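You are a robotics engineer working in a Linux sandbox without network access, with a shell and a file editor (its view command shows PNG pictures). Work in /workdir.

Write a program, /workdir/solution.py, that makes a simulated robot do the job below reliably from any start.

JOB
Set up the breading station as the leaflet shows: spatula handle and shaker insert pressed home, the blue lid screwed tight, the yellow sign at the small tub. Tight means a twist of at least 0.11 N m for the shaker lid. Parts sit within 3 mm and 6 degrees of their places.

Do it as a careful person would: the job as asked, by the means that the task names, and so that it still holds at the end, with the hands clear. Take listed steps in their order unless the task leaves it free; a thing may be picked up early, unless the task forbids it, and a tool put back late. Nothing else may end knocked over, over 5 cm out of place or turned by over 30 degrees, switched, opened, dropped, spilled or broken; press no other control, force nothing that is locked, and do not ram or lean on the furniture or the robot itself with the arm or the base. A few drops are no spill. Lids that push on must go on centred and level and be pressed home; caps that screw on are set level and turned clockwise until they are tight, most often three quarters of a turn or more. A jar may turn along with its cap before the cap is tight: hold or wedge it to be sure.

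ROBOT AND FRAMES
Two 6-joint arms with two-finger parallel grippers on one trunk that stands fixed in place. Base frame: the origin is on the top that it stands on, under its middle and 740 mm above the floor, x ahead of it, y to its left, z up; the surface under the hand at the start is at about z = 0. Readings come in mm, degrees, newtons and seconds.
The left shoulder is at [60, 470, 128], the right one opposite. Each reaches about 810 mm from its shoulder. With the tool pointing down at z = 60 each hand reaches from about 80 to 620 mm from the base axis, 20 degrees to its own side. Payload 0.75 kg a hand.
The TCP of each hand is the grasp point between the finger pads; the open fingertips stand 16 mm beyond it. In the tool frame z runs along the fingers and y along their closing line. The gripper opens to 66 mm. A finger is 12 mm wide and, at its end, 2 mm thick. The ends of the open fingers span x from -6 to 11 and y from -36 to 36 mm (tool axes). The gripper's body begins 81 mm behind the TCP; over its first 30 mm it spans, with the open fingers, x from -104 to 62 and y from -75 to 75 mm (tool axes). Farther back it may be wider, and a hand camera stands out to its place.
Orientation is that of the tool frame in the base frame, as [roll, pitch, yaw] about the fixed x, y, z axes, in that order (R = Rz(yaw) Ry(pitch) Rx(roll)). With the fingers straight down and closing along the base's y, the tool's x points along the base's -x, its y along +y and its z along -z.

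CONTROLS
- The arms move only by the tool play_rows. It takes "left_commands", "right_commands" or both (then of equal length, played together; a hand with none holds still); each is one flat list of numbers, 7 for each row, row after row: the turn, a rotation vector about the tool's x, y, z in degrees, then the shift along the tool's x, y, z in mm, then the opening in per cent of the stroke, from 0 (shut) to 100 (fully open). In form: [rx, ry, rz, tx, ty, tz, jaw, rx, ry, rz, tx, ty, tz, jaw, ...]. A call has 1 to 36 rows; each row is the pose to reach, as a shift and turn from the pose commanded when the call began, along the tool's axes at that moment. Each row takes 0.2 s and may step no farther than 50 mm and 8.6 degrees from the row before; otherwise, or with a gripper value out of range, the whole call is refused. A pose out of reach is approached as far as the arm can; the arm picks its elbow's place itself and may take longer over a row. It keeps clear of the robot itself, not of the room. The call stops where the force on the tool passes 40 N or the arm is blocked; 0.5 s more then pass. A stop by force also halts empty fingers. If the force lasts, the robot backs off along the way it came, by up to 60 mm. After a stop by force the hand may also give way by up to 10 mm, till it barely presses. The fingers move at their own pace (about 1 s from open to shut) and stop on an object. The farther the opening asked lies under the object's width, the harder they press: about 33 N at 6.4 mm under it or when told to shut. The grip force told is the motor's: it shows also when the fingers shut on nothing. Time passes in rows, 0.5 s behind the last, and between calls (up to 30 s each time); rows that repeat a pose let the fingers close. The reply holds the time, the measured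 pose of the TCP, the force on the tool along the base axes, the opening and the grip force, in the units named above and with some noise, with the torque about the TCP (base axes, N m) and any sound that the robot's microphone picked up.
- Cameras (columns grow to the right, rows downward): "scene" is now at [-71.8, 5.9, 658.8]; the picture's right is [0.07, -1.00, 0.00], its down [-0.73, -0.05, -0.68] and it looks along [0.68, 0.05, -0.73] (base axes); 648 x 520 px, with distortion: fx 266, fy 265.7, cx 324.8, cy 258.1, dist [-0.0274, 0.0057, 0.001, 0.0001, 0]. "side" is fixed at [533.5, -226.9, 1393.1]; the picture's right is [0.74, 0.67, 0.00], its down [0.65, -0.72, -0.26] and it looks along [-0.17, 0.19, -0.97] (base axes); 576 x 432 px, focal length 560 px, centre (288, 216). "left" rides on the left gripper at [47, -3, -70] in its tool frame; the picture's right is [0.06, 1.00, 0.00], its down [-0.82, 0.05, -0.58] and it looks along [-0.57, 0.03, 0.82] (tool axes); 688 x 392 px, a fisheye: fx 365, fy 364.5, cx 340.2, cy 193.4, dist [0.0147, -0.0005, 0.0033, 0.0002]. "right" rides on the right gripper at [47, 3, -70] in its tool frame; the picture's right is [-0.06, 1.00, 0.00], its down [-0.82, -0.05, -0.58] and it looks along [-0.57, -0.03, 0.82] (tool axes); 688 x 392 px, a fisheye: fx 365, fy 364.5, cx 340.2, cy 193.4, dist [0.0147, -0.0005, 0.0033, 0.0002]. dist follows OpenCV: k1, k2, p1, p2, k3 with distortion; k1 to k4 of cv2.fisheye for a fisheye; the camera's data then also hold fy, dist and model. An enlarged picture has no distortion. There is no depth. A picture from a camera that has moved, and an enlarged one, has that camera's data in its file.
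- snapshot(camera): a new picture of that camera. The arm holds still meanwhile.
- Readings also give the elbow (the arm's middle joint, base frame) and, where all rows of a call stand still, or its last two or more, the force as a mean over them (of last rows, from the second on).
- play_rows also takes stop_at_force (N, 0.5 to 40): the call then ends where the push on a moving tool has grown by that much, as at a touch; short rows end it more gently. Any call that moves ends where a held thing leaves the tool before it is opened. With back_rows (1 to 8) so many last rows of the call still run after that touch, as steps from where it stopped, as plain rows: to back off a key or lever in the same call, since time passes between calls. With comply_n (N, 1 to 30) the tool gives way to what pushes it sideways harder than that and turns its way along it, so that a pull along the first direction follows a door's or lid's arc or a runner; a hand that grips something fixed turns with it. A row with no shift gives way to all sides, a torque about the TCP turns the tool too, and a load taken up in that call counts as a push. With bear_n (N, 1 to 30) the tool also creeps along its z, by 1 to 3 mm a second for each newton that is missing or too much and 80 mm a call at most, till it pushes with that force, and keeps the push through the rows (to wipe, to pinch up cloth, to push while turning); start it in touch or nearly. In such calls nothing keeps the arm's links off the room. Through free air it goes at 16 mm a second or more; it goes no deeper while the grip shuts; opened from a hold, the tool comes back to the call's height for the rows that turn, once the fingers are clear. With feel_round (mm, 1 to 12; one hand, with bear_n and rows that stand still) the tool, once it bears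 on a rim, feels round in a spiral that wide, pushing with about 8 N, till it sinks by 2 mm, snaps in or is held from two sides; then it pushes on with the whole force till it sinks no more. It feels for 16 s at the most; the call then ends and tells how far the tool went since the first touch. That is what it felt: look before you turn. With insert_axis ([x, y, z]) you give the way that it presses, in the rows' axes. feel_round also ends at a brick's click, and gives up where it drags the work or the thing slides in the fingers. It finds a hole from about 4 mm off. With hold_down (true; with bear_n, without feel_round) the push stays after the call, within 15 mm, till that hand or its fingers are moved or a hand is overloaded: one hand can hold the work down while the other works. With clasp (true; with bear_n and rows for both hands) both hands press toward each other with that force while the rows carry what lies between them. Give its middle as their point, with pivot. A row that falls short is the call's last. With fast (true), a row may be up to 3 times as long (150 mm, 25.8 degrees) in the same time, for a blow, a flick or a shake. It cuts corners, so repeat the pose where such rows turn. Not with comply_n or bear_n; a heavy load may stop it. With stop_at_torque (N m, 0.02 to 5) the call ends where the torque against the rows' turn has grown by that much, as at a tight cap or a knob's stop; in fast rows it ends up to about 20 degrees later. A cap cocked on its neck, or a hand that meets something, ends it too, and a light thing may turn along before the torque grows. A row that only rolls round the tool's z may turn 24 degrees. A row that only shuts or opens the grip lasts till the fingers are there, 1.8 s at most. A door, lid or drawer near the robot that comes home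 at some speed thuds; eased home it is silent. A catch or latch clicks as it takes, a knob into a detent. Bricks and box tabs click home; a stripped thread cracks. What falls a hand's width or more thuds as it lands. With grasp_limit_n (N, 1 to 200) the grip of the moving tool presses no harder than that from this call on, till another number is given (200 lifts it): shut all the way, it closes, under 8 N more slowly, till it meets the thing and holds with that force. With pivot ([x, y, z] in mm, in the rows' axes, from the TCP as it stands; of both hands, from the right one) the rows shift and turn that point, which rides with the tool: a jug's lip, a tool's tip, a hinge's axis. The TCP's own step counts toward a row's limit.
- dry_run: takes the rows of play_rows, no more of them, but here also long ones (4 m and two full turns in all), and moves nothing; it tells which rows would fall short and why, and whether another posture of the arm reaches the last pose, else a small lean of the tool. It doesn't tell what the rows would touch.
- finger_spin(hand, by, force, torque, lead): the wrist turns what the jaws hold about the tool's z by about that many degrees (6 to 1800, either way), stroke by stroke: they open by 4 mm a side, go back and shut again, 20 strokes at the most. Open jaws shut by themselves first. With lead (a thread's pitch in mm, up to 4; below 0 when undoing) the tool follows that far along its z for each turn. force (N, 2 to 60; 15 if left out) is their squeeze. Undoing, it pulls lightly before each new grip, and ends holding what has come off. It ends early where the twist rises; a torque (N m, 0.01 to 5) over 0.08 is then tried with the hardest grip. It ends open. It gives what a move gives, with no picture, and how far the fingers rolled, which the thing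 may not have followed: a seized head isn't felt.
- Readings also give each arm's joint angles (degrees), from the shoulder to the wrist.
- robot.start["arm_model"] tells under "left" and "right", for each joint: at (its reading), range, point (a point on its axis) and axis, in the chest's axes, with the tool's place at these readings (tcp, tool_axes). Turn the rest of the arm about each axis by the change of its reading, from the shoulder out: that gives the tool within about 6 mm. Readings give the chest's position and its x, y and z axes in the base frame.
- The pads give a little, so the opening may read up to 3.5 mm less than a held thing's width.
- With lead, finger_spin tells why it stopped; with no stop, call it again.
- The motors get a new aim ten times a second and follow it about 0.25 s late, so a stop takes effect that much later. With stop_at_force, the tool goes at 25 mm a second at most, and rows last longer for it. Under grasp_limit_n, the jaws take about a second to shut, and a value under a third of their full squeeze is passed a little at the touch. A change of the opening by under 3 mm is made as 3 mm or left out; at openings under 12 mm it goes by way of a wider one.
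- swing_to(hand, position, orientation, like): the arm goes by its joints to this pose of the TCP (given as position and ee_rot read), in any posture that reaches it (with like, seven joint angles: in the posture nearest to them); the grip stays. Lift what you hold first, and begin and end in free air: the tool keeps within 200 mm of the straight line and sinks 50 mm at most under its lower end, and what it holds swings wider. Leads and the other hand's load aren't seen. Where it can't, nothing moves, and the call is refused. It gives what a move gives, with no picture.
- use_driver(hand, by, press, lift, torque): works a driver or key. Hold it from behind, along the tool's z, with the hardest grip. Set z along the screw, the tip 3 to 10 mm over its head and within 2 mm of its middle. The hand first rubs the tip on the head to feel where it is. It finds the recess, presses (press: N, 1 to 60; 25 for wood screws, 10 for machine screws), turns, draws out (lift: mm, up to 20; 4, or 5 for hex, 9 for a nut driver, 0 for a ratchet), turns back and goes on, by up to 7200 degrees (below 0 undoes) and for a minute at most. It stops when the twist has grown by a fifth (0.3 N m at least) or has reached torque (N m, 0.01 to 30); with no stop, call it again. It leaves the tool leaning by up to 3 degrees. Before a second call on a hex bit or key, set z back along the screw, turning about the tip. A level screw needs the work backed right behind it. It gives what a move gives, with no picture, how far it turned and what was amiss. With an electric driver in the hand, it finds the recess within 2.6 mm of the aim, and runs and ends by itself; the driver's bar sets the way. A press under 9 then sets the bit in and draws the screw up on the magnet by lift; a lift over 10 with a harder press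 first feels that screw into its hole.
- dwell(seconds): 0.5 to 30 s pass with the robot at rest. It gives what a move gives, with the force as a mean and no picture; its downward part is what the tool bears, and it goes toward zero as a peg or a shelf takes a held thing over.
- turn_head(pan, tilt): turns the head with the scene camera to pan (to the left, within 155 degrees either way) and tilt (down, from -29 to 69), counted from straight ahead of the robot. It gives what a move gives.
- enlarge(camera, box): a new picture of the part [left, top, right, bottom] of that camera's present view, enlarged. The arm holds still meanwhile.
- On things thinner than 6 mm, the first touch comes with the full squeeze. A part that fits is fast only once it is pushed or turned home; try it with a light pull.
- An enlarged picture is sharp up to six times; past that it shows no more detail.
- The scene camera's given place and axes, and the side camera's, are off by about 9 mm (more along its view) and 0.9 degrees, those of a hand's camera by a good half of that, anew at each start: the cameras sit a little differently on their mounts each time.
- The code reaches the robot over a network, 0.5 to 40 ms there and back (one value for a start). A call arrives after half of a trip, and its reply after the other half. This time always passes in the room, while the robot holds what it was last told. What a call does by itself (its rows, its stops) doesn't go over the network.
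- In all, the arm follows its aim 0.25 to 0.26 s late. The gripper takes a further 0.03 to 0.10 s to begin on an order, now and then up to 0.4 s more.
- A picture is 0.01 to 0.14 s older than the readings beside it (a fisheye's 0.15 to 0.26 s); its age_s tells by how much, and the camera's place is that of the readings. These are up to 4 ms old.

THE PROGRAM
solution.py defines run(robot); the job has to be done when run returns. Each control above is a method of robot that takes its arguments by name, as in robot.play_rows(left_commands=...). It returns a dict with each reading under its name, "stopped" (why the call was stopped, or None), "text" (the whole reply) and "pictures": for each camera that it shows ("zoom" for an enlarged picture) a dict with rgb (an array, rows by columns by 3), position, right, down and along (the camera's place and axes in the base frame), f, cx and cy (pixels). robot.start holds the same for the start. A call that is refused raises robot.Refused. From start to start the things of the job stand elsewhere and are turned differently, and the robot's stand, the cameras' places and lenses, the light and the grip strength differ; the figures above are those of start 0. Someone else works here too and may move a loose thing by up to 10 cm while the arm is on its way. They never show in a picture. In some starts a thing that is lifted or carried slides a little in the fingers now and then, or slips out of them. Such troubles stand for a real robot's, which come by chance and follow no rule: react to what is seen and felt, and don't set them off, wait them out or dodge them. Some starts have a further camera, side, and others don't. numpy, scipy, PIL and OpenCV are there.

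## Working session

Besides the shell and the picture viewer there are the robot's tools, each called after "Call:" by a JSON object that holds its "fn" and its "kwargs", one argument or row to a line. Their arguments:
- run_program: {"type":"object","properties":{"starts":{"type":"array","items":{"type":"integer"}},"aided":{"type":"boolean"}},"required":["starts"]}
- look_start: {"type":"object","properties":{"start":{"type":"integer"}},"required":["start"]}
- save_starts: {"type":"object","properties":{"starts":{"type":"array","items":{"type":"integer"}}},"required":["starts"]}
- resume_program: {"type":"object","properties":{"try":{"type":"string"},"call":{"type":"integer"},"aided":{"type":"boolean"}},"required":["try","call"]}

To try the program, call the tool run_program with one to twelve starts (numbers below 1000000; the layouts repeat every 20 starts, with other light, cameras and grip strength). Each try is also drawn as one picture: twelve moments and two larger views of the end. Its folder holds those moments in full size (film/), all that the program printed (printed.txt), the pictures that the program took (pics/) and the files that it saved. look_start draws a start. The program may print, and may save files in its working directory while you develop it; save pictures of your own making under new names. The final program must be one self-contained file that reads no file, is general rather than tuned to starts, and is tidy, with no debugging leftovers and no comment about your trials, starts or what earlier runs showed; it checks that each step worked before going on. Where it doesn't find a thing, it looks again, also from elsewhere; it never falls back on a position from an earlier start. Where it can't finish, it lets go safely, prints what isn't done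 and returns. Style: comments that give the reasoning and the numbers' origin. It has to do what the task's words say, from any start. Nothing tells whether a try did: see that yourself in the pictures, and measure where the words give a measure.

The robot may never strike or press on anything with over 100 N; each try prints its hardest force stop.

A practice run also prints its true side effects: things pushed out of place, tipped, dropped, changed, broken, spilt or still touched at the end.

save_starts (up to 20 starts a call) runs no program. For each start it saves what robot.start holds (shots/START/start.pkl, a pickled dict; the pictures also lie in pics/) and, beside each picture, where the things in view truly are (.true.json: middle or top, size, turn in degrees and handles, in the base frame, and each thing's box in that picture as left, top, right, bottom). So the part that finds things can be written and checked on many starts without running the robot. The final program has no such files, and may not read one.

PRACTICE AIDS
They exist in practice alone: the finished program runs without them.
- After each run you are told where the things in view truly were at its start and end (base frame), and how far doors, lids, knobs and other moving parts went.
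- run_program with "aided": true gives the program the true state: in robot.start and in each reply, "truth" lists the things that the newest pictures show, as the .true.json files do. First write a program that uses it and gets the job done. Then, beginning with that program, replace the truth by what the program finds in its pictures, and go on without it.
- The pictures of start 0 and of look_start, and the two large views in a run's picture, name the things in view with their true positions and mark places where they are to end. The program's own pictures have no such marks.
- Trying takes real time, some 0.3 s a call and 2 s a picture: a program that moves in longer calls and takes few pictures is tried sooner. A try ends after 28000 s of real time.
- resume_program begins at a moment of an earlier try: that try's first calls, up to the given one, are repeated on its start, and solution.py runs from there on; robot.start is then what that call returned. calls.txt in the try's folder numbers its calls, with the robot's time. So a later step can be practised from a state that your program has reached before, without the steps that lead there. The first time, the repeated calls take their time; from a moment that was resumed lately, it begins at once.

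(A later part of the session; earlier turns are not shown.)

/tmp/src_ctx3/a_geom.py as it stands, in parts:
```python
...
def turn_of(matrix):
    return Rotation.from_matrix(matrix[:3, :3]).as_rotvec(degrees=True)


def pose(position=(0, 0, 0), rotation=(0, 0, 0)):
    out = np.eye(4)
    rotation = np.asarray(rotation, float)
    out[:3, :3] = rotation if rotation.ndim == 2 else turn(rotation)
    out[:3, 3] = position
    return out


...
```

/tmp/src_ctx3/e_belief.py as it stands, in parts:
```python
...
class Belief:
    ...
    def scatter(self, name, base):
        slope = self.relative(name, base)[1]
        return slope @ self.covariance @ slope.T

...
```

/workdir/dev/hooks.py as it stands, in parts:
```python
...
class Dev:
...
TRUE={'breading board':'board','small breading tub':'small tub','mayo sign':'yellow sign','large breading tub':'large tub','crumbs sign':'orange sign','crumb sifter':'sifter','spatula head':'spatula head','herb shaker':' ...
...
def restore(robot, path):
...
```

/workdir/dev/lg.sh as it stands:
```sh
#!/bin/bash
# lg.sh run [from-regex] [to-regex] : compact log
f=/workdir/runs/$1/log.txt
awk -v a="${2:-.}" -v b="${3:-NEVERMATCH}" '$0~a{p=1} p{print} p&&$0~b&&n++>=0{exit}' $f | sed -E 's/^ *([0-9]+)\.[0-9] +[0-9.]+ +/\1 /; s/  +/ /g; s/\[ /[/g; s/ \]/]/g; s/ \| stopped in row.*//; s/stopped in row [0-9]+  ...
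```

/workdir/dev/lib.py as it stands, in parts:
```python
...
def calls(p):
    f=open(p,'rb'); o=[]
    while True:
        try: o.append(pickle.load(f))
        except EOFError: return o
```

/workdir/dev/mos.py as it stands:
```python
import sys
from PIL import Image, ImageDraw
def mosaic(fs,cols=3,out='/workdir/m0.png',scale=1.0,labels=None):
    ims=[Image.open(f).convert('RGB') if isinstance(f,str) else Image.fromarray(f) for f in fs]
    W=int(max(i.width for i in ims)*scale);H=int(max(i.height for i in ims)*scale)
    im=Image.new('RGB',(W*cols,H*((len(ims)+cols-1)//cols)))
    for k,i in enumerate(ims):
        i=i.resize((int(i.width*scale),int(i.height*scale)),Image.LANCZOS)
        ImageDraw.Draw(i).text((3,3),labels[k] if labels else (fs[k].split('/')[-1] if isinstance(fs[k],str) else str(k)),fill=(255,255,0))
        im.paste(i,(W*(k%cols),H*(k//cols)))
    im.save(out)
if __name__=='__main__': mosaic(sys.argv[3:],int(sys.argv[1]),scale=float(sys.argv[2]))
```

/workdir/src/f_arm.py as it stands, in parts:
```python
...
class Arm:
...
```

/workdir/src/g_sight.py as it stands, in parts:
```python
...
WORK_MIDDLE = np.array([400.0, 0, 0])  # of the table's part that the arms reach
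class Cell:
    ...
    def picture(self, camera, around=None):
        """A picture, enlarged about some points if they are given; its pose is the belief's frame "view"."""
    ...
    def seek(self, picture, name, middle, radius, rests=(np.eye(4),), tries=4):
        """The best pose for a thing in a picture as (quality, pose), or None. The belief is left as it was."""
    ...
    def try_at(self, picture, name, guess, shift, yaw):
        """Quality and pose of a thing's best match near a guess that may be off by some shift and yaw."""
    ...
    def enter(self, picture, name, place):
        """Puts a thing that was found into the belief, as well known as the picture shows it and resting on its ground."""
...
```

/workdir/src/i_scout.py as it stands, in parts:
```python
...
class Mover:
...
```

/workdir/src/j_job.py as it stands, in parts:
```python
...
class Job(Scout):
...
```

```bash
cd /workdir && cat > dev/replay.py <<'EOF'
# replays the pictures of a run offline: R=Run(name); job=R.job(); R.goto(job,k) makes picture k the next one
exec(open('/workdir/dev/lib.py').read()); exec(open('/workdir/dev/hooks.py').read()); os.makedirs('/tmp/w',exist_ok=True); os.chdir('/tmp/w')
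LOG=[]; VERBOSE=[False]
def note(t):
    LOG.append(t)
    if VERBOSE[0]: print(t)
def checkpoint(*a,**k): pass
class Run:
    Refused=Exception
    def __init__(s,name):
        s.dir='/workdir/runs/'+name; s.log=calls(s.dir+'/calls.pkl'); s.pics=[]; last=s.log[0][2]; s.calls=0
        s.start=dict(s.log[0][2]); s.start['pictures']={c:dict(d,rgb=np.zeros((520,648,3) if c=='scene' else (392,688,3),np.uint8)) for c,d in s.start['pictures'].items()}
        files=sorted(glob.glob(s.dir+'/raw/*.jpg')); truth={}
        for i,(n,k,r) in enumerate(s.log[1:]):
            for t in r.get('truth',[]): truth={**truth,TRUE.get(t['name']):t}
            if n in('snapshot','enlarge'):
                if len(s.pics)<len(files): s.pics.append((k['camera'],list(r['pictures'].values())[0],last,files[len(s.pics)],truth,i+1))
            else: last=r
        s.first=int(files[0].split('/')[-1][:3]); s.next=0
    def data(s,k):
        cam,d,last,f,truth,_=s.pics[k]; return dict(d,rgb=np.ascontiguousarray(cv2.imread(f)[...,::-1]))
    def snapshot(s,camera,box=None):
        assert s.pics[s.next][0]==camera,(s.next,camera,s.pics[s.next][0])
        d=s.data(s.next); Dev.truth=s.pics[s.next][4]; s.next+=1; return {'pictures':{camera:d,'zoom':d}}
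    enlarge=snapshot
    def dwell(s,**k): return s.pics[min(s.next,len(s.pics)-1)][2]
    turn_head=dwell
    def job(s,cp=None):
        if cp: job=restore(s,f'{s.dir}/cp_{cp}.pkl')[0]; s.next=Dev.count-s.first+1
        else: job=Job(s); s.next=0
        return job
    def view(s,job,number):
        "picture by its logged number, with the arms as they were"
        s.next=number-s.first; cam,d=s.pics[s.next][:2]; job.cell.at_rest=False
        old=job.cell.box; job.cell.box=lambda *a:[0]*4
        job.cell.check_loads=lambda:None
        p=job.cell.picture(cam,None if d.get('model') else [0]); job.cell.box=old; return p
def follow(self,*a,**k): self.cell.at_rest=False
Arm.follow=follow; Mover.travel=lambda s,arm,j:follow(arm)
EOF
cat > dev/t12.py <<'EOF'
exec(open('/workdir/dev/replay.py').read())
for s in (39,20,21,23,29,32,33,37):
    R=Run(f'015_start{s}'); job=R.job(); cell=job.cell; Dev.save=False
    p=R.view(job,2); f=cell.seek(p,'board',WORK_MIDDLE,450)
    p=R.view(job,3); t=time.process_time(); q,pl=cell.try_at(p,'board',f[1],4,1.5); t=time.process_time()-t
    cell.enter(p,'board',pl)
    print(s,round(f[0],2),turn_of(f[1]).round(1),'->',round(q,2),turn_of(pl).round(1),pl[:3,3].round(1),f'{t:.1f}s',job.belief.pose('board')[:3,3],Dev.truth['board']['centre'],np.sqrt(np.diag(job.belief.scatter('scene camera',None))))
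EOF
python3 dev/t12.py
```

```text
39 0.57 [ -0.2  -0.4 -87.5] -> 0.84 [ -0.5  -0.8 -89.6] [379.8 106.1   0.7] 0.3s [376.96 114.08  -0.  ] [373.0, 117.0, 27.0] [6.66 6.01 2.14 0.22 0.19 0.7 ]
20 0.64 [ -0.2   0.1 -90.7] -> 0.81 [  0.1  -0.7 -90.2] [388.4  52.5  -3.7] 0.4s [381.25  56.7   -0.  ] [373.0, 67.0, 27.0] [6.66 6.01 2.21 0.25 0.21 0.7 ]
21 0.59 [  0.6   0.2 -90.2] -> 0.82 [  0.2   0.3 -90.5] [367.2  68.2   4.7] 0.4s [369.25  64.95   0.  ] [373.0, 67.0, 27.0] [6.66 6.01 2.11 0.25 0.2  0.7 ]
23 0.67 [ -0.5   0.7 -89. ] -> 0.87 [  0.    0.2 -89.4] [323.5 127.7 -14.9] 0.4s [319.17 126.19  -0.01] [323.0, 117.0, 27.0] [6.65 6.01 2.01 0.23 0.2  0.7 ]
29 0.58 [  0.2   0.2 -89.3] -> 0.79 [ -1.5   0.5 -89.9] [352.9 -51.2  -7.3] 0.4s [363.22 -43.17  -0.  ] [373.0, -33.0, 27.0] [6.66 6.01 1.98 0.23 0.19 0.7 ]
32 0.58 [ -0.6   1.  -90.3] -> 0.86 [ -0.1  -0.2 -90.1] [378.  111.4  -0.2] 0.4s [376.58 113.53  -0.  ] [373.0, 117.0, 27.0] [6.66 6.01 2.09 0.22 0.19 0.7 ]
33 0.62 [ -0.1  -1.1 -90.9] -> 0.85 [  0.6   0.2 -89.3] [372.5  18.    9.9] 0.2s [372.6   12.63   0.  ] [373.0, 17.0, 27.0] [6.65 6.01 1.93 0.21 0.19 0.7 ]
37 0.65 [   0.2   -0.5 -179.3] -> 0.79 [  -0.3   -0.3 -179.4] [325.6  63.7   8.8] 0.3s [331.27  65.82   0.01] [336.0, 67.0, 27.0] [6.65 6.01 1.82 0.26 0.19 0.7 ]
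```

```bash
cd /workdir && W=170 dev/lg.sh 015_start20 "CHECKPOINT before yellow" "TROUBLE" | grep -v "lag \|nudge\|settle\|route\|#[0-9]" | tail -32 | awk '{printf "%s\n",$0}' | cut -c1-150; echo; W=170 dev/lg.sh 015_start33 "lifted sifter" "TROUBLE" | grep -v "lag \|nudge\|settle\|route" | tail -42 | cut -c1-150
```

```text
617 yellow sign: q 0.69 n 74 sur 0 step [0.7 0.5 0.2] [0.6 -0.9 0.1]
617 picture 154 left f 365
617 board: q 0.42 n 260 sur 1 step [-0.8 0.1 -0.5] [0.1 0.1 -0.1]
617 yellow sign: q 0.72 n 190 sur 3 step [-0.9 0.1 0.] [-0.3 1.3 -0.3]
617 picture 155 right f 2406
617 board: q 0.46 n 211 sur 1 step [0.5 -0. 0.] [-0. -0. -0.1]
617 yellow sign: q 0.75 n 225 sur 2 step [0.4 0.2 0.3] [0. -0.3 -0.1]
617 STATE yellow sign vs board sd [0.41 0.23 0.31 0.21 0.33 0.26]; slid [0.4 -0.1 -0.6 0.2 0.3 0.3]; truth-est [0.9 -0.6 -0.1] yaw -0 tilt 1/0 age 0
622 picture 156 scene f 1596
622 board: q 0.69 n 218 sur 0 step [0.1 0. 0.] [-0. -0. 0.]
622 yellow sign: q 0.89 n 47 sur 2 step [0.1 -0.9 0.7] [-0.7 0.1 0.1]
622 picture 157 left f 365
622 board: q 0.43 n 257 sur 1 step [-0.4 0.2 0.3] [0.1 0. -0.1]
622 yellow sign: q 0.73 n 191 sur 1 step [-0.1 0.2 -0.6] [-0. 0.1 -0.1]
622 picture 158 right f 2566
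622 board: q 0.36 n 184 sur 0 step [-0.2 -0.1 -0.2] [-0. 0. -0.]
622 yellow sign: q 0.58 n 236 sur 0 step [0. 0. 0.] [0.1 -0.1 0.]
622 STATE yellow sign vs board sd [0.36 0.26 0.41 0.19 0.31 0.23]; slid [-0.3 -0.1 -0.7 0.3 -0.4 0.3]; truth-est [0.2 0.7 -0.6] yaw -0 tilt 1/1 age 0
622 picture 159 scene f 1170
622 board: q 0.62 n 260 sur 0 step [-0. 0. 0.] [-0. -0. 0.]
622 tracked board [-0. 0. 0.]
622 picture 160 scene f 1594
622 board: q 0.70 n 218 sur 0 step [0.2 0. 0.1] [-0. -0. 0.]
622 yellow sign: q 0.83 n 47 sur 0 step [-0.9 0.1 0.5] [-0.3 1.4 0.2]
622 picture 161 left f 365
622 board: q 0.43 n 256 sur 1 step [-0.1 -0.2 0.7] [0. -0.1 -0.2]
622 yellow sign: q 0.75 n 191 sur 3 step [0.6 0.2 -0.8] [0. -0.9 -0.7]
622 picture 162 right f 2566
622 board: q 0.36 n 182 sur 0 step [-0.1 0. 0.] [0. 0. -0.1]
622 yellow sign: q 0.59 n 238 sur 1 step [-0. -0.1 -0.6] [0.1 -0.2 0.1]
622 STATE yellow sign vs board sd [0.4 0.4 0.46 0.2 0.34 0.25]; slid [-0.1 -0.2 -0.3 0.7 -0.6 0.7]; truth-est [0. 0.3 -1.2] yaw 0 tilt 1/1 age 0
622 TROUBLE the yellow sign and its place are not both to be seen

478 STATE sifter vs large tub sd [0.22 0.22 0.39 0.2 0.22 0.18]; slid [0.6 -0.1 -2. -0.4 -0.4 -0.1]; truth-est [-0.3 0.5 -1.4] yaw 0 tilt 1/1 age 0
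478 off sifter: [-1. -1.4 49.8 -0.8 0.3 -0.2]
478 === CHECKPOINT lined up sifter call 359
480 #360 r 1 F[8.2, 12.0, 0.2] T[-0.06, -0.05, -0.08] w20.7 
480 off sifter: [-1.6 0.3 42.4 -0. 0.3 0.1]
481 #361 r 1 F[1.1, 1.1, 3.4] T[-0.07, 0.15, 0.13] w20.7 
481 off sifter: [-0.7 -0.5 37.2 -0. -0. -0.1]
481 #362 r 1 F[1.3, 1.8, 2.8] T[-0.13, 0.02, -0.01] w20.7 
481 off sifter: [-0.8 0.1 32.5 0.2 -0.1 -0.1]
482 #363 r 1 F[0.6, 0.9, 3.5] T[-0.11, 0.0, -0.08] w20.7 
482 off sifter: [-1.2 -0.3 26.6 0.3 -0.1 -0.1]
483 #364 r 2 F[-0.8, 1.5, 2.5] T[-0.11, 0.0, -0.1] w20.7 
483 off sifter: [-0.3 0.9 19. 0.3 -0.1 0.1]
484 #365 r 2 F[0.2, 0.6, 2.7] T[-0.04, 0.06, 0.06] w20.7 
484 off sifter: [-0.4 0.9 10.1 0.3 -0.1 0.]
485 #366 r 2 F[0.1, 0.4, 6.4] T[-0.18, 0.18, 0.06] w20.7 
485 off sifter: [-1.1 0. 3.3 0.3 -0.1 -0.]
486 #367 r 2 F[-8.6, -9.9, 3.6] T[0.04, 0.11, -0.06] w20.7 
486 off sifter: [0.5 2.2 2.9 0.5 -0.3 0.1]
503 #368 r 5 {'bear_n': 12, 'feel_round': 2.5} F[2.7, 6.4, 8.7] T[0.1, -0.07, -0.29] w20.7 went: [0.9, 0.3, -1.1]
505 #369 r 5 {'bear_n': 1, 'comply_n': 1.5} F[-1.0, 0.0, 2.5] T[0.24, -0.25, 0.01] w20.7 
505 off sifter: [2. 1.5 2. 1.2 -0.7 1.2]
505 #370 r 1 F[-2.6, -3.5, 3.2] T[0.17, -0.22, 0.38] w20.7 
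505 off sifter: [0.7 -1. 1.9 0.7 -0.5 0.4]
507 #371 r 5 {'bear_n': 1, 'comply_n': 1.5} F[-1.3, -1.6, 4.7] T[0.15, -0.17, 0.31] w20.7 
507 off sifter: [0.7 -1. 1.9 0.6 -0.5 0.3]
508 #372 r 2 F[-3.8, -6.6, 1.1] T[0.09, -0.07, 0.06] w30.8 
509 #373 r 4 F[0.6, 0.4, -4.6] T[0.11, 0.04, 0.1] w30.8 
510 picture 143 scene f 1144
510 board: q 0.68 n 260 sur 0 step [-0.2 -0.1 -0.] [-0. 0. -0.]
510 tracked board [-0.1 -0.1 -0.]
510 picture 144 scene f 1794
510 large tub: q 0.93 n 260 sur 2 step [0.7 -0.3 0.1] [0.1 0.1 -0.2]
510 board: q 0.67 n 260 sur 0 step [-0.1 0.1 -0.] [0. -0. -0.]
510 sifter: q 0.50 n 260 sur 6 step [-2.6 -2.1 -1.7] [-0.2 -1.5 0.1]
510 picture 145 right f 365
510 large tub: q 0.96 n 143 sur 1 step [0.2 0.1 -0.3] [0. 0.1 0.]
510 board: q 0.40 n 259 sur 1 step [-0.4 -0.1 0.2] [-0. 0.1 -0.1]
510 sifter: q 0.44 n 260 sur 3 step [0.4 -0.7 -0.3] [-0.4 -0. 0.]
510 STATE sifter vs large tub sd [0.3 0.92 1.26 0.43 0.54 0.26]; truth-est [2.5 -0.2 2.2] yaw 0 tilt 0/1 age 0
510 off sifter: [-2.6 -2.1 -0.8 -0.2 -1.5 0.1]
510 TROUBLE the sifter does not sit right
```

```bash
cd /workdir && python3 dev/mos.py 3 0.85 runs/015_start20/over/{159,161,162}_*.jpg runs/015_start33/over/{143,144,145}_*.jpg
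```

```text
(no output)
```

View /workdir/m0.png

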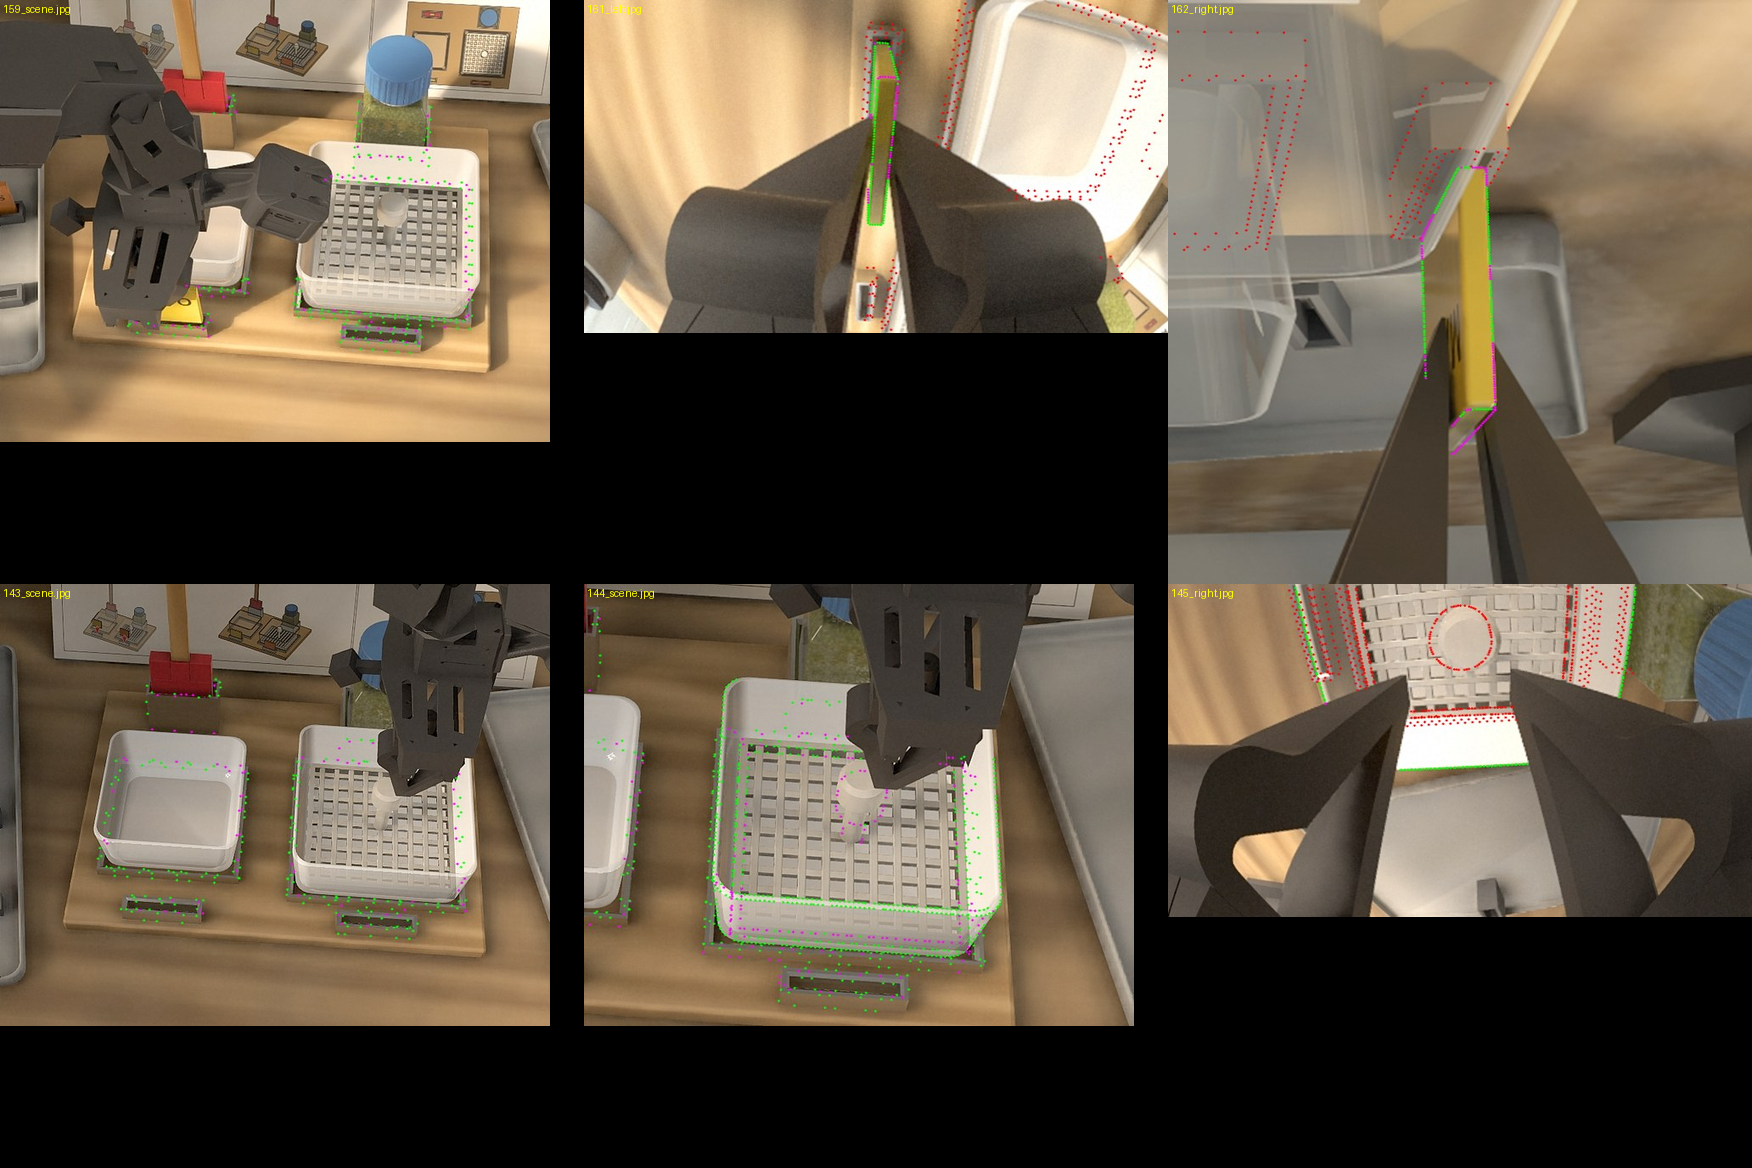

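```bash
cd /workdir && grep "tracked board" runs/015_start29/log.txt | awk '{$2="";print}' | sed 's/tracked board//' | tr '\n' ';'; echo; echo; W=150 dev/lg.sh 015_start33 "lifted orange" "TROUBLE" | grep -v "picture\|nudge\|settle\|: q " | tail -8;  W=150 dev/lg.sh 015_start21 "CHECKPOINT before spatula handle" "TROUBLE" | grep -v "picture\|nudge\|settle\|: q " | tail -12; echo;  W=150 dev/lg.sh 015_start37 "lifted large" "TROUBLE" | grep -v "picture\|nudge\|settle\|: q \|lag" | tail -26
```

```text
58.1   [ 1.7 1.8 -0.4];136.2   [-12.9 -27.1 -3.3];136.2   [-0.1 0.1 -0. ];190.6   [ 0.2 0.1 -0. ];190.6   [ 0.1 0.1 -0. ];237.8   [-0.1 0.1 0. ];237.8   [-0.1 0. 0. ];293.5   [-0.1 0.1 -0. ];293.5   [-0. -0.1 0. ];375.9   [0. 0.1 0. ];375.9   [-0.1 -0.1 -0. ];413.8   [-0. 0. 0.1];413.8   [-0. 0. 0.1];455.8   [ 0. -0.1 -0. ];455.8   [-0. 0. -0.];504.9   [-0.1 -0.1 0.1];504.9   [-0.1 -0.1 -0. ];579.1   [ 0.3 -0. 0. ];579.1   [-0.1 0.1 0. ];633.0   [-0.3 0.3 0.1];633.0   [-0.3 -0. 0.1];655.4   [ 0.4 -0.1 -0. ];665.2   [-0. 0.2 0. ];673.6   [-0.2 0.2 0. ];686.5   [-0.3 0.1 0.1];686.5   [-0.2 0.2 0.2];742.4   [-0.3 -0.2 -0. ];

648 lifted orange sign, short by 0.6
649 tracked tub tray [0.2 -0.5 0.]
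649 route left via 2 margin 8; ends 19 14
674 #475 l 19 F[-3.7, 14.9, -2.0] T[-0.06, -0.09, 0.0] w49.0 left hand out of reach, approached as far as the arm can: row 16 (row 16: the arm would m
674 lag [27.1 20.9 39.7 -1.6 -1.3 1.7]
674 TROUBLE the left arm was stopped on its way: left hand out of reach, approached as far as the arm can
147 #115 l 16 F[3.8, 3.1, 3.7] T[0.05, -0.17, 0.06] w18.7 
147 lag [0.7 0.9 -0.2 0.1 -0.2 -0.2]
147 route right via 3 margin 15; ends 40 30
150 #116 r 12 F[5.0, 0.5, 20.3] T[-0.13, 0.35, -0.06] w27.5 
150 lag [4.8 -0.9 12.6 0.7 -1.6 -0.5]
151 STATE spatula handle vs right sd [0.89 0.61 0.54 0.36 0.29 1.15]; truth-est [-0.1 0.2 0.5] yaw -3 tilt 1/1 age 0
154 #120 r 6 F[1.1, 0.7, 3.8] T[-0.12, 0.1, -0.04] w27.5 
154 lag [-6.4 -0.7 -13.2 -0.6 1.9 0.2]
155 #121 r 2 F[1.5, 0.0, 3.4] T[-0.1, 0.11, -0.07] w27.5 
156 #122 r 4 F[1.3, 0.5, -4.8] T[0.1, -0.11, 0.06] w27.5 
156 lag [-3.6 -0.1 -12.3 -0.8 1.7 0.2]
156 TROUBLE the right hand met something on its way to the spatula handle

493 lifted large tub, short by 0.6
493 route left via 1 margin 15; ends 19 9
499 #326 l 21 F[-7.5, 9.2, -1.6] T[-0.09, -0.05, 0.12] w2.2 
500 STATE large tub vs board sd [0.5 0.39 0.64 0.29 0.21 0.2]; slid [-0.9 5.8 16. -7.4 -0.5 -0.3]; truth-est [-0.4 1.2 -3.7] yaw -0 tilt 3/7 age 0
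502 #330 l 2 F[-8.7, 8.4, -1.8] T[0.03, -0.25, 0.13] w2.2 
503 STATE large tub vs board sd [0.3 0.67 0.49 0.3 0.22 0.23]; slid [-1.5 6.1 18.2 -7.7 -0.4 -0.4]; truth-est [-0.6 1.4 -3.1] yaw 0 tilt 3/0 age 0
503 off large tub: [-0.6 -0.5 9.1 -0.1 -0.4 -0.2]
503 === CHECKPOINT lined up large tub call 333
506 #334 l 1 F[2.6, -3.4, 7.3] T[0.29, -0.09, -0.04] w2.2 
506 off large tub: [-0.4 -0.1 5.7 -0.1 -0.2 -0.]
507 #335 l 2 F[-0.5, 0.1, 10.5] T[0.34, 0.01, -0.04] w2.2 
507 off large tub: [0.7 -0.6 5.5 -0.2 -0.2 0.2]
523 #336 l 5 {'bear_n': 12, 'feel_round': 2.5} F[0.3, 0.3, 14.3] T[0.37, 0.37, -0.09] w2.2 went: [4.1, 0.4, -2.3]
525 #337 l 5 {'bear_n': 1, 'comply_n': 1.5} F[4.6, -4.8, 5.2] T[-0.02, 0.23, -0.19] w2.2 
525 off large tub: [1.9 -0.4 4.6 -0.2 0.5 0.5]
526 #338 l 1 F[8.8, -10.1, -1.0] T[0.03, 0.13, -0.09] w2.2 
526 off large tub: [3.9 -0.5 3.9 -0.5 -0.7 0.4]
543 #339 l 5 {'bear_n': 12, 'feel_round': 2.5} F[1.6, -3.3, 7.3] T[-0.12, -0.25, 0.21] w2.2 went: [-2.9, -0.1, -0.3]
545 #340 l 5 {'bear_n': 1, 'comply_n': 1.5} F[2.1, -3.5, 1.1] T[-0.39, -0.29, -0.04] w2.2 
545 off large tub: [1.8 -2.4 2.1 -2.4 -2. 0.6]
546 #341 l 2 F[-3.7, 3.3, 4.1] T[-0.44, -0.27, -0.06] w2.4 
546 off large tub: [-0.3 -0.3 3.5 -0.7 -0.5 0.4]
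547 #342 l 3 F[0.1, -1.8, -6.2] T[-0.13, -0.12, -0.08] w2.2 
547 TROUBLE the large tub did not go in
```

```bash
cd /workdir && W=170 dev/lg.sh 015_start32 "CHECKPOINT lined up lid" "TROUBLE" | grep -v "picture\|nudge\|settle\|lag" | tail -36; for s in 20 21 23 29 33 37 39; do W=170 dev/lg.sh 015_start$s "CHECKPOINT lined up lid" "TROUBLE|SEATED" | grep  "off lid\|STATE" | tail -3 | cut -c1-150; done
```

```text
400 === CHECKPOINT lined up lid call 288
402 #289 r 1 F[1.3, 1.6, 4.0] T[0.11, -0.11, -0.05] w47.7 
402 off lid: [-0.7 1.6 22. 0.1 -0.1 0.2]
403 #290 r 2 F[1.7, 4.0, 4.4] T[-0.12, 0.1, 0.0] w47.7 
403 off lid: [-0.8 1.3 16.2 0.3 0.1 -0.1]
404 #291 r 2 F[1.3, 3.0, 3.9] T[-0.13, 0.12, 0.03] w47.7 
404 off lid: [-0.9 0.6 10.7 0.2 0.2 -0.1]
405 #292 r 2 F[3.8, 6.2, 8.3] T[-0.41, 0.07, -0.03] w47.7 
405 off lid: [1.2 0.5 6.8 0.3 -0.6 -0.]
422 #293 r 5 {'bear_n': 12, 'feel_round': 2.5} F[-6.5, -10.6, 11.5] T[0.12, -0.14, 0.16] w47.7 went: [0.0, 1.0, -1.9]
424 #294 r 5 {'bear_n': 1, 'comply_n': 1.5} F[-3.3, -3.8, 2.8] T[0.39, -0.14, 0.11] w47.7 
424 off lid: [0.9 0.8 5. 1.4 -1.2 -0.2]
424 #295 r 1 F[-4.4, -8.4, 2.7] T[0.4, -0.17, -0.02] w47.7 
424 off lid: [-0.7 0.4 5.6 0.3 -0. -0.]
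426 #296 r 5 {'bear_n': 1, 'comply_n': 1.5} F[-2.5, -2.4, 6.8] T[0.16, -0.05, 0.0] w47.7 
426 off lid: [-0.7 0.4 5.5 0.3 -0. 0.1]
427 #297 r 2 F[-0.6, 0.4, 0.1] T[-0.06, -0.05, 0.0] w57.6 
429 #298 r 4 F[9.8, 15.1, 0.7] T[0.08, -0.04, 0.1] w57.6 
430 board: q 0.86 n 260 sur 0 step [-0.1 0.2 -0.] [0. 0. -0.]
430 tracked board [-0. 0.1 -0.]
430 shaker: q 0.86 n 25 sur 1 step [-0.1 -0.4 -0.] [0.2 0. -0.1]
430 board: q 0.89 n 238 sur 0 step [0. -0. 0.] [-0. 0. 0.1]
430 lid: not in view
430 shaker: q 0.59 n 36 sur 2 step [-0.5 -0. -0.1] [-0.1 0.2 0.7]
430 board: q 0.69 n 260 sur 1 step [0.4 0.2 0.1] [-0. -0. 0.1]
430 lid: q 0.79 n 199 sur 1 step [-0.2 0.2 3.8] [-0.7 0.2 -0.2]
430 shaker: q 0.78 n 124 sur 0 step [0. -0.1 0.1] [-0.1 0.1 -0.1]
430 board: q 0.87 n 43 sur 1 step [0.1 -0.1 0.1] [-0.1 0. 0.]
430 lid: q 0.85 n 260 sur 1 step [-0.1 -0.1 0.1] [-0.4 -0.3 0.]
430 STATE lid vs shaker sd [0.33 0.25 0.25 0.31 0.32 1.5]; truth-est [-0.1 1. 0.1] yaw -0 tilt 0/1 age 0
430 off lid: [-0.2 -0.1 6.7 -0.9 -0.2 -0.1]
430 TROUBLE the lid does not sit right
399 off lid: [2.1 0.6 6.3 0. -0.6 0.1]
403 STATE lid vs shaker sd [0.3 0.25 0.26 0.34 0.39 1.52]; truth-est [-0.9 -0.1 0.5] yaw 0 tilt 0/0 age 0
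403 off lid: [-0.2 0.1 6.5 0.2 -0.5 0.1]
398 off lid: [0.2 0.3 6.5 -0.4 -0.7 0.7]
402 STATE lid vs shaker sd [0.3 0.27 0.25 0.34 0.38 1.49]; truth-est [-0.7 0.4 0.2] yaw 0 tilt 0/0 age 0
402 off lid: [-0.5 -0. 6.6 -0.3 0.3 0.2]
387 off lid: [-1. 0.7 5.4 0.3 -0.2 -0.1]
391 STATE lid vs shaker sd [0.27 0.22 0.21 0.3 0.31 1.25]; truth-est [-0.6 0.2 0.4] yaw 0 tilt 0/1 age 0
391 off lid: [-0.3 0. 6.2 -0.7 0.3 -0.1]
372 off lid: [0.7 0.3 6.2 0.4 -0.6 0.5]
375 STATE lid vs shaker sd [0.24 0.23 0.21 0.31 0.31 1.31]; truth-est [-0.5 0.2 0.4] yaw -0 tilt 0/1 age 0
375 off lid: [-0.1 0.3 6.3 -0.6 -0. 0.7]
364 off lid: [-0.5 1.4 5.3 0.9 -0.5 -0.2]
367 STATE lid vs shaker sd [0.28 0.26 0.21 0.3 0.34 1.2]; truth-est [-1.4 0.9 0.4] yaw -0 tilt 0/0 age 0
367 off lid: [-0.3 0.1 6.2 0. 0.2 0.3]
422 off lid: [0.2 -1.9 5.8 -0. -0.1 0.]
426 STATE lid vs shaker sd [0.31 0.29 0.25 0.34 0.37 1.27]; truth-est [0. 0.8 0.6] yaw 0 tilt 0/1 age 0
426 off lid: [-0.4 0.4 6.3 1. 0.5 0.3]
669 off lid: [-0.8 -0.3 5.4 0.5 -0.5 0.3]
672 STATE lid vs shaker sd [0.29 0.25 0.25 0.28 0.33 1.39]; truth-est [0.3 0.9 -0.9] yaw -0 tilt 0/0 age 0
672 off lid: [-0.1 0.1 6. -0.7 -0.3 0.2]
```

```bash
cd /workdir && W=170 dev/lg.sh 015_start29 "lifted spatula head" "SEATED" | grep -v "picture\|nudge\|settle\|: q " | cut -c1-150 | head -64; grep "picture" runs/015_start21/log.txt | awk '$1>=150 && $1<=152 {print $1,$4,$5}'; grep "picture" runs/015_start37/log.txt | awk '$1>=499 && $1<=504 {print $1,$4,$5}'
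```

```text
74 lifted spatula head, short by 0.9
75 tracked utensil tray [-0. -0.7 -0.1]
75 route right via 2 margin 15; ends 17 22
82 #56 r 24 F[-10.7, -9.3, -0.9] T[0.06, 0.04, 0.14] w10.8 
82 lag [-1.9 -0.2 1.9 0.1 -0.2 0.3]
83 #57 r 2 F[-10.5, -10.6, -0.3] T[-0.03, -0.03, 0.17] w10.8 
83 lag [-0. -0.3 -0.1 0.1 -0.2 0.1]
83 route left via 0 margin 15; ends 40 40
87 #58 l 16 F[-6.7, -1.5, -3.5] T[0.03, 0.18, 0.03] w66.0 
87 lag [-1. -0.6 2.4 0. -0.1 0.3]
89 #59 l 11 F[-9.7, 3.1, 0.0] T[0.13, 0.1, -0.03] w66.0 
89 lag [-0.4 -1.1 1.2 0.1 -0.1 -0.4]
90 board: not in view
90 STATE spatula head vs board sd [0.3 1.35 1.33 0.3 0.21 0.53]; slid [0.3 -0.4 -0.9 0.4 0.7 -0.3]; truth-est [-1.2 0.5 -0.4] yaw -1 tilt 0/1 age 0
93 #65 r 3 F[1.9, 1.0, 2.1] T[-0.09, -0.06, -0.1] w10.8 
93 lag [3. -0. 0. 0. 0.2 -0.4]
95 #66 r 5 F[12.6, 10.0, -3.2] T[-0.01, 0.02, 0.09] w10.8 
96 #67 r 2 F[14.0, 10.6, -3.7] T[-0.08, 0.03, 0.09] w10.8 
97 #68 r 3 F[2.7, 2.4, -4.4] T[-0.02, -0.12, -0.07] w10.8 
98 #69 r 3 F[13.6, 10.8, -2.5] T[-0.13, 0.03, 0.1] w10.8 
100 #70 r 4 F[1.0, 0.5, -5.9] T[-0.02, 0.08, 0.06] w10.8 
101 #71 r 5 F[-3.9, -5.6, 0.1] T[0.01, 0.07, 0.09] w10.8 
102 board: not in view
102 STATE spatula head vs board sd [0.28 1.2 1.23 0.26 0.21 0.4]; slid [0.3 -0.5 -0.8 0.4 0.7 -0.3]; truth-est [-0.6 0.3 -0.2] yaw -1 tilt 1/0 age 0
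102 off spatula head: [1.7 0.7 47.7 0.2 -0.1 -0.5]
102 off spatula head: [1.7 0.7 47.7 0.2 -0.1 -0.5]
105 #76 r 4 F[12.6, 11.1, -3.0] T[0.06, -0.04, -0.07] w10.8 
106 board: not in view
106 STATE spatula head vs board sd [0.27 1.12 1.17 0.26 0.21 0.37]; slid [0.2 -0.4 -0.6 0.4 0.7 -0.2]; truth-est [-1.6 0.2 0.8] yaw -1 tilt 1/0 age 0
106 off spatula head: [0.3 -0.5 45.7 -0.2 0.4 -0.6]
106 === CHECKPOINT lined up spatula head call 80
108 #81 r 1 F[0.9, 1.5, 3.1] T[-0.06, 0.04, 0.02] w10.8 
108 lag [-0.4 0.2 0.8 0. -0.1 0.1]
108 off spatula head: [-0.3 0.2 41.6 0. -0.1 0.1]
109 #82 r 2 F[-0.3, 0.8, 3.7] T[-0.11, 0.08, 0.1] w10.8 
109 lag [-0.3 0.5 0.7 -0. 0. 0.3]
109 off spatula head: [-0.3 0.5 36.5 -0. 0. 0.3]
110 #83 r 2 F[1.3, 0.4, 5.3] T[-0.16, 0.08, 0.11] w10.8 
110 lag [0. 0.7 3.3 0.1 -0.1 0.1]
110 off spatula head: [0.1 0.9 34.1 0.1 -0.1 0.1]
110 #84 r 2 F[3.0, -1.5, 7.8] T[-0.45, 0.21, 0.21] w10.8 
110 lag [0.5 -0.1 10.6 0.8 0.1 0.1]
110 off spatula head: [0.4 0.9 33.4 0.8 0.1 0.1]
129 #85 r 5 {'bear_n': 12, 'feel_round': 2.5} F[-1.4, 1.6, 7.8] T[0.22, -0.16, -0.11] w10.8 went: [-0.8, -2.7, -0.3]
131 #86 r 5 {'bear_n': 1, 'comply_n': 1.5} F[6.6, 7.8, 4.4] T[0.44, -0.1, 0.22] w10.8 
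131 off spatula head: [1. -0.7 -0.4 1.8 -0.7 -0.7]
132 #87 r 5 {'bear_n': 1, 'comply_n': 1.5} F[6.0, 8.0, 3.8] T[0.48, -0.11, 0.18] w10.8 
132 off spatula head: [0.9 -0.9 -0.4 1.7 -0.6 -0.7]
133 #88 r 2 F[0.8, 1.3, 3.1] T[0.08, -0.01, -0.13] w18.6 
135 #89 r 4 F[9.6, 10.9, -2.5] T[0.07, 0.04, -0.05] w18.6 
135 lag [-10.9 -1.9 -22.6 -2.3 1.5 1.2]
136 tracked board [-12.9 -27.1 -3.3]
136 STATE spatula head vs board sd [0.36 0.3 0.28 0.22 0.21 0.21]; truth-est [-0.7 -1. 1.2] yaw -0 tilt 4/3 age 0
136 off spatula head: [1.6 -0.5 -0.6 0.3 -3.5 0.2]
136 SEATED spatula head fast False
151.7 49 scene
151.7 50 right
500.4 128 scene
500.4 129 left
503.8 130 scene
503.8 131 left
```

```bash
cd /workdir && cat dev/rd.py; python3 dev/rd.py 015_start29 right 83 89; python3 - <<'EOF'
exec(open('/workdir/dev/lib.py').read())
c=calls('/workdir/runs/015_start29/calls.pkl')
for i in (85,86,87,88,89): print(i,[l for l in c[i][2]['text'].split('\n') if not l.startswith(('left_','right_','chest','head','truth'))], np.reshape(c[i][1]['right_commands'],(-1,7))[-1])
EOF
python3 dev/mos.py 3 0.8 runs/015_start21/over/0{49,50}_*.jpg runs/015_start37/over/{128,129,130,131}_*.jpg
```

```text
exec(open('/workdir/dev/lib.py').read())
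L=calls(f'/workdir/runs/{sys.argv[1]}/calls.pkl'); h=sys.argv[2]
for i in range(int(sys.argv[3]),int(sys.argv[4])+1):
    n,k,r=L[i]
    if n in('snapshot','enlarge'): continue
    c=k.get(h+'_commands',[])
    print(i,n[:5],{a:b for a,b in k.items() if 'comm' not in a and a!='insert_axis'} if n!='dwell' else '',len(c)//7,r[h+'_position'],r[h+'_ee_rot'],'F',r[h+'_force'],'T',r[h+'_wrist_torque'],r[h+'_grip_width'])
83 play_ {} 2 [449.6, 50.1, 110.4] [173.9, 59.2, -95.7] F [1.3, 0.4, 5.3] T [-0.16, 0.08, 0.11] 10.8
84 play_ {} 2 [450.0, 49.3, 109.7] [173.4, 59.9, -96.1] F [3.0, -1.5, 7.8] T [-0.45, 0.21, 0.21] 10.8
85 play_ {'bear_n': 12, 'feel_round': 2.5} 5 [449.0, 46.6, 76.1] [175.3, 61.5, -94.4] F [-1.4, 1.6, 7.8] T [0.22, -0.16, -0.11] 10.8
86 play_ {'bear_n': 1, 'comply_n': 1.5} 5 [449.3, 46.6, 76.1] [174.6, 61.1, -95.7] F [6.6, 7.8, 4.4] T [0.44, -0.1, 0.22] 10.8
87 play_ {'bear_n': 1, 'comply_n': 1.5} 5 [449.2, 46.5, 76.1] [174.6, 61.0, -95.7] F [6.0, 8.0, 3.8] T [0.48, -0.11, 0.18] 10.8
88 play_ {} 2 [446.3, 42.3, 65.6] [174.5, 59.4, -95.1] F [0.8, 1.3, 3.1] T [0.08, -0.01, -0.13] 18.6
89 play_ {} 4 [436.1, 0.9, 65.3] [171.9, 56.9, -96.1] F [9.6, 10.9, -2.5] T [0.07, 0.04, -0.05] 18.6
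85 ['time: 129.7', "right joints allow a turn about the tool's z of: [270.0, -70.0]", 'the right tool went since the first touch: [-0.8, -2.7, -0.3]'] [0. 0. 0. 0. 0. 0. 0.]
86 ['time: 131.2', "right joints allow a turn about the tool's z of: [270.0, -80.0]"] [0. 0. 0. 0. 0. 0. 0.]
87 ['time: 132.7', "right joints allow a turn about the tool's z of: [270.0, -80.0]"] [0. 0. 0. 0. 0. 0. 0.]
88 ['time: 133.8', "right joints allow a turn about the tool's z of: [270.0, -80.0]"] [ 0.    0.    0.    0.    0.    0.   28.64]
89 ['time: 135.2', "right joints allow a turn about the tool's z of: [270.0, -70.0]"] [ -0.7    2.53   0.03  18.65   2.72 -45.23  28.64]
```

View /workdir/m0.png

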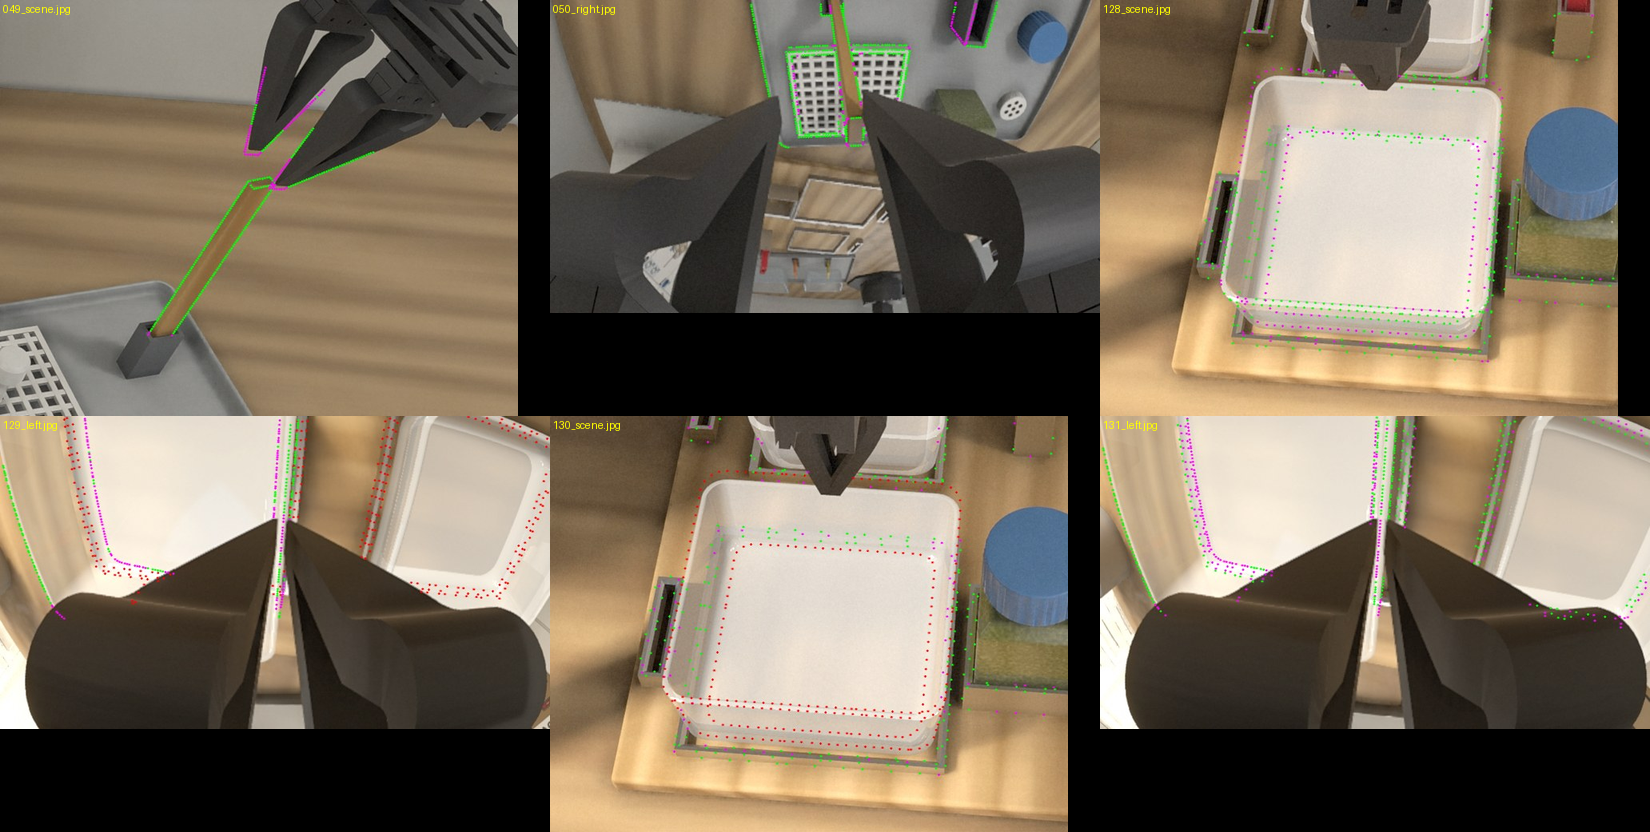

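```bash
cd /workdir && W=170 dev/lg.sh 015_start37 "CHECKPOINT before large" "lined up large" | grep  "large tub: q\|STATE\|gripped" | cut -c1-170; for s in 20 23 29 33 39; do grep -h "STATE .* tub vs board" runs/015_start$s/log.txt | sed -E 's/.*STATE (.).*; slid/\1 slid/; s/ +/ /g' | grep slid | head -9 | awk 'NR==1||/^l/&&!d++'; done;  python3 dev/rd.py 015_start21 right 115 120
```

```text
472 large tub: q 0.86 n 82 sur 3 step [0. -3.1 -0.] [0. -0. 0.3]
488 large tub: q 0.75 n 260 sur 0 step [0.1 -0.1 -0.] [0. 0. -0.2]
488 large tub: q 0.79 n 260 sur 4 step [-0.3 -0.5 -0.7] [0.3 0.1 0.1]
488 STATE large tub vs left sd [0.53 0.39 0.47 0.18 0.17 0.22]; truth-est [-0.9 0.4 -0.2] yaw -0 tilt 0/0 age 0
492 gripped large tub: 2.2
500 large tub: q 0.45 n 260 sur 26 step [1.8 -1.4 -16.2] [-1. -6.9 0.1]
500 large tub: q 0.57 n 260 sur 8 step [1.6 0.9 -2.4] [0.9 -0.5 0.3]
500 STATE large tub vs board sd [0.5 0.39 0.64 0.29 0.21 0.2]; slid [-0.9 5.8 16. -7.4 -0.5 -0.3]; truth-est [-0.4 1.2 -3.7] yaw -0 tilt 3/7 age 0
503 large tub: q 0.42 n 260 sur 2 step [-0. -0.5 -0.6] [-0.5 -0.4 0.1]
503 large tub: q 0.49 n 260 sur 7 step [-0.2 -0.6 -2.2] [0.1 -0.5 0.2]
503 STATE large tub vs board sd [0.3 0.67 0.49 0.3 0.22 0.23]; slid [-1.5 6.1 18.2 -7.7 -0.4 -0.4]; truth-est [-0.6 1.4 -3.1] yaw 0 tilt 3/0 age 0
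s slid [-1.6 0.1 -0.7 0.3 -0.3 0.5]; truth-est [-0.4 0.6 0.8] yaw 0 tilt 1/0 age 0
l slid [ 4.6 1. 2.8 -0.7 3.9 0.6]; truth-est [-0.2 0.1 -0.1] yaw 0 tilt 5/4 age 0
s slid [-1.4 0.6 4. -0.2 -0. -0.4]; truth-est [-0.6 -0.1 -0.5] yaw -0 tilt 1/1 age 0
l slid [ 4.8 0.7 3.3 -0.6 2.8 -0.4]; truth-est [ 0.3 0.4 -0.4] yaw -0 tilt 3/2 age 0
s slid [-0.5 -0.2 -0.2 0.3 -0.5 0.4]; truth-est [0.7 0. 0.6] yaw -0 tilt 0/1 age 0
l slid [ 0.5 0.1 0.1 0.1 -0.2 -0. ]; truth-est [0.2 0.5 0.8] yaw 0 tilt 0/0 age 0
s slid [ 0.4 0.3 -0.7 -0.2 0.1 -0.1]; truth-est [-0.5 0.2 0.6] yaw 0 tilt 0/0 age 0
l slid [ 1.1 -0.3 0.5 0.6 0.1 -0.2]; truth-est [ 0.1 0.2 -0.3] yaw -0 tilt 0/0 age 0
s slid [-0.5 1. -0. -1.6 -0.4 -0.1]; truth-est [-1.7 0.2 0.5] yaw 1 tilt 1/2 age 0
l slid [ 1.1 0.1 0.2 -0.3 -0.3 -0.2]; truth-est [-0.2 0.6 1. ] yaw 1 tilt 0/1 age 0
115 play_ {} 0 [424.6, 5.1, 97.6] [-178.7, 40.7, -98.7] F [-1.9, -1.7, 0.7] T [0.0, -0.02, 0.06] 65.6
116 play_ {} 12 [471.1, -328.5, 189.3] [-178.5, 15.7, -70.1] F [5.0, 0.5, 20.3] T [-0.13, 0.35, -0.06] 27.5
117 dwell  0 [470.9, -328.5, 189.3] [-178.4, 15.7, -70.1] F [4.9, 1.5, 20.3] T [-0.17, 0.38, -0.02] 27.5
120 play_ {} 6 [451.3, -321.1, 119.2] [179.9, 15.6, -69.4] F [1.1, 0.7, 3.8] T [-0.12, 0.1, -0.04] 27.5
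```

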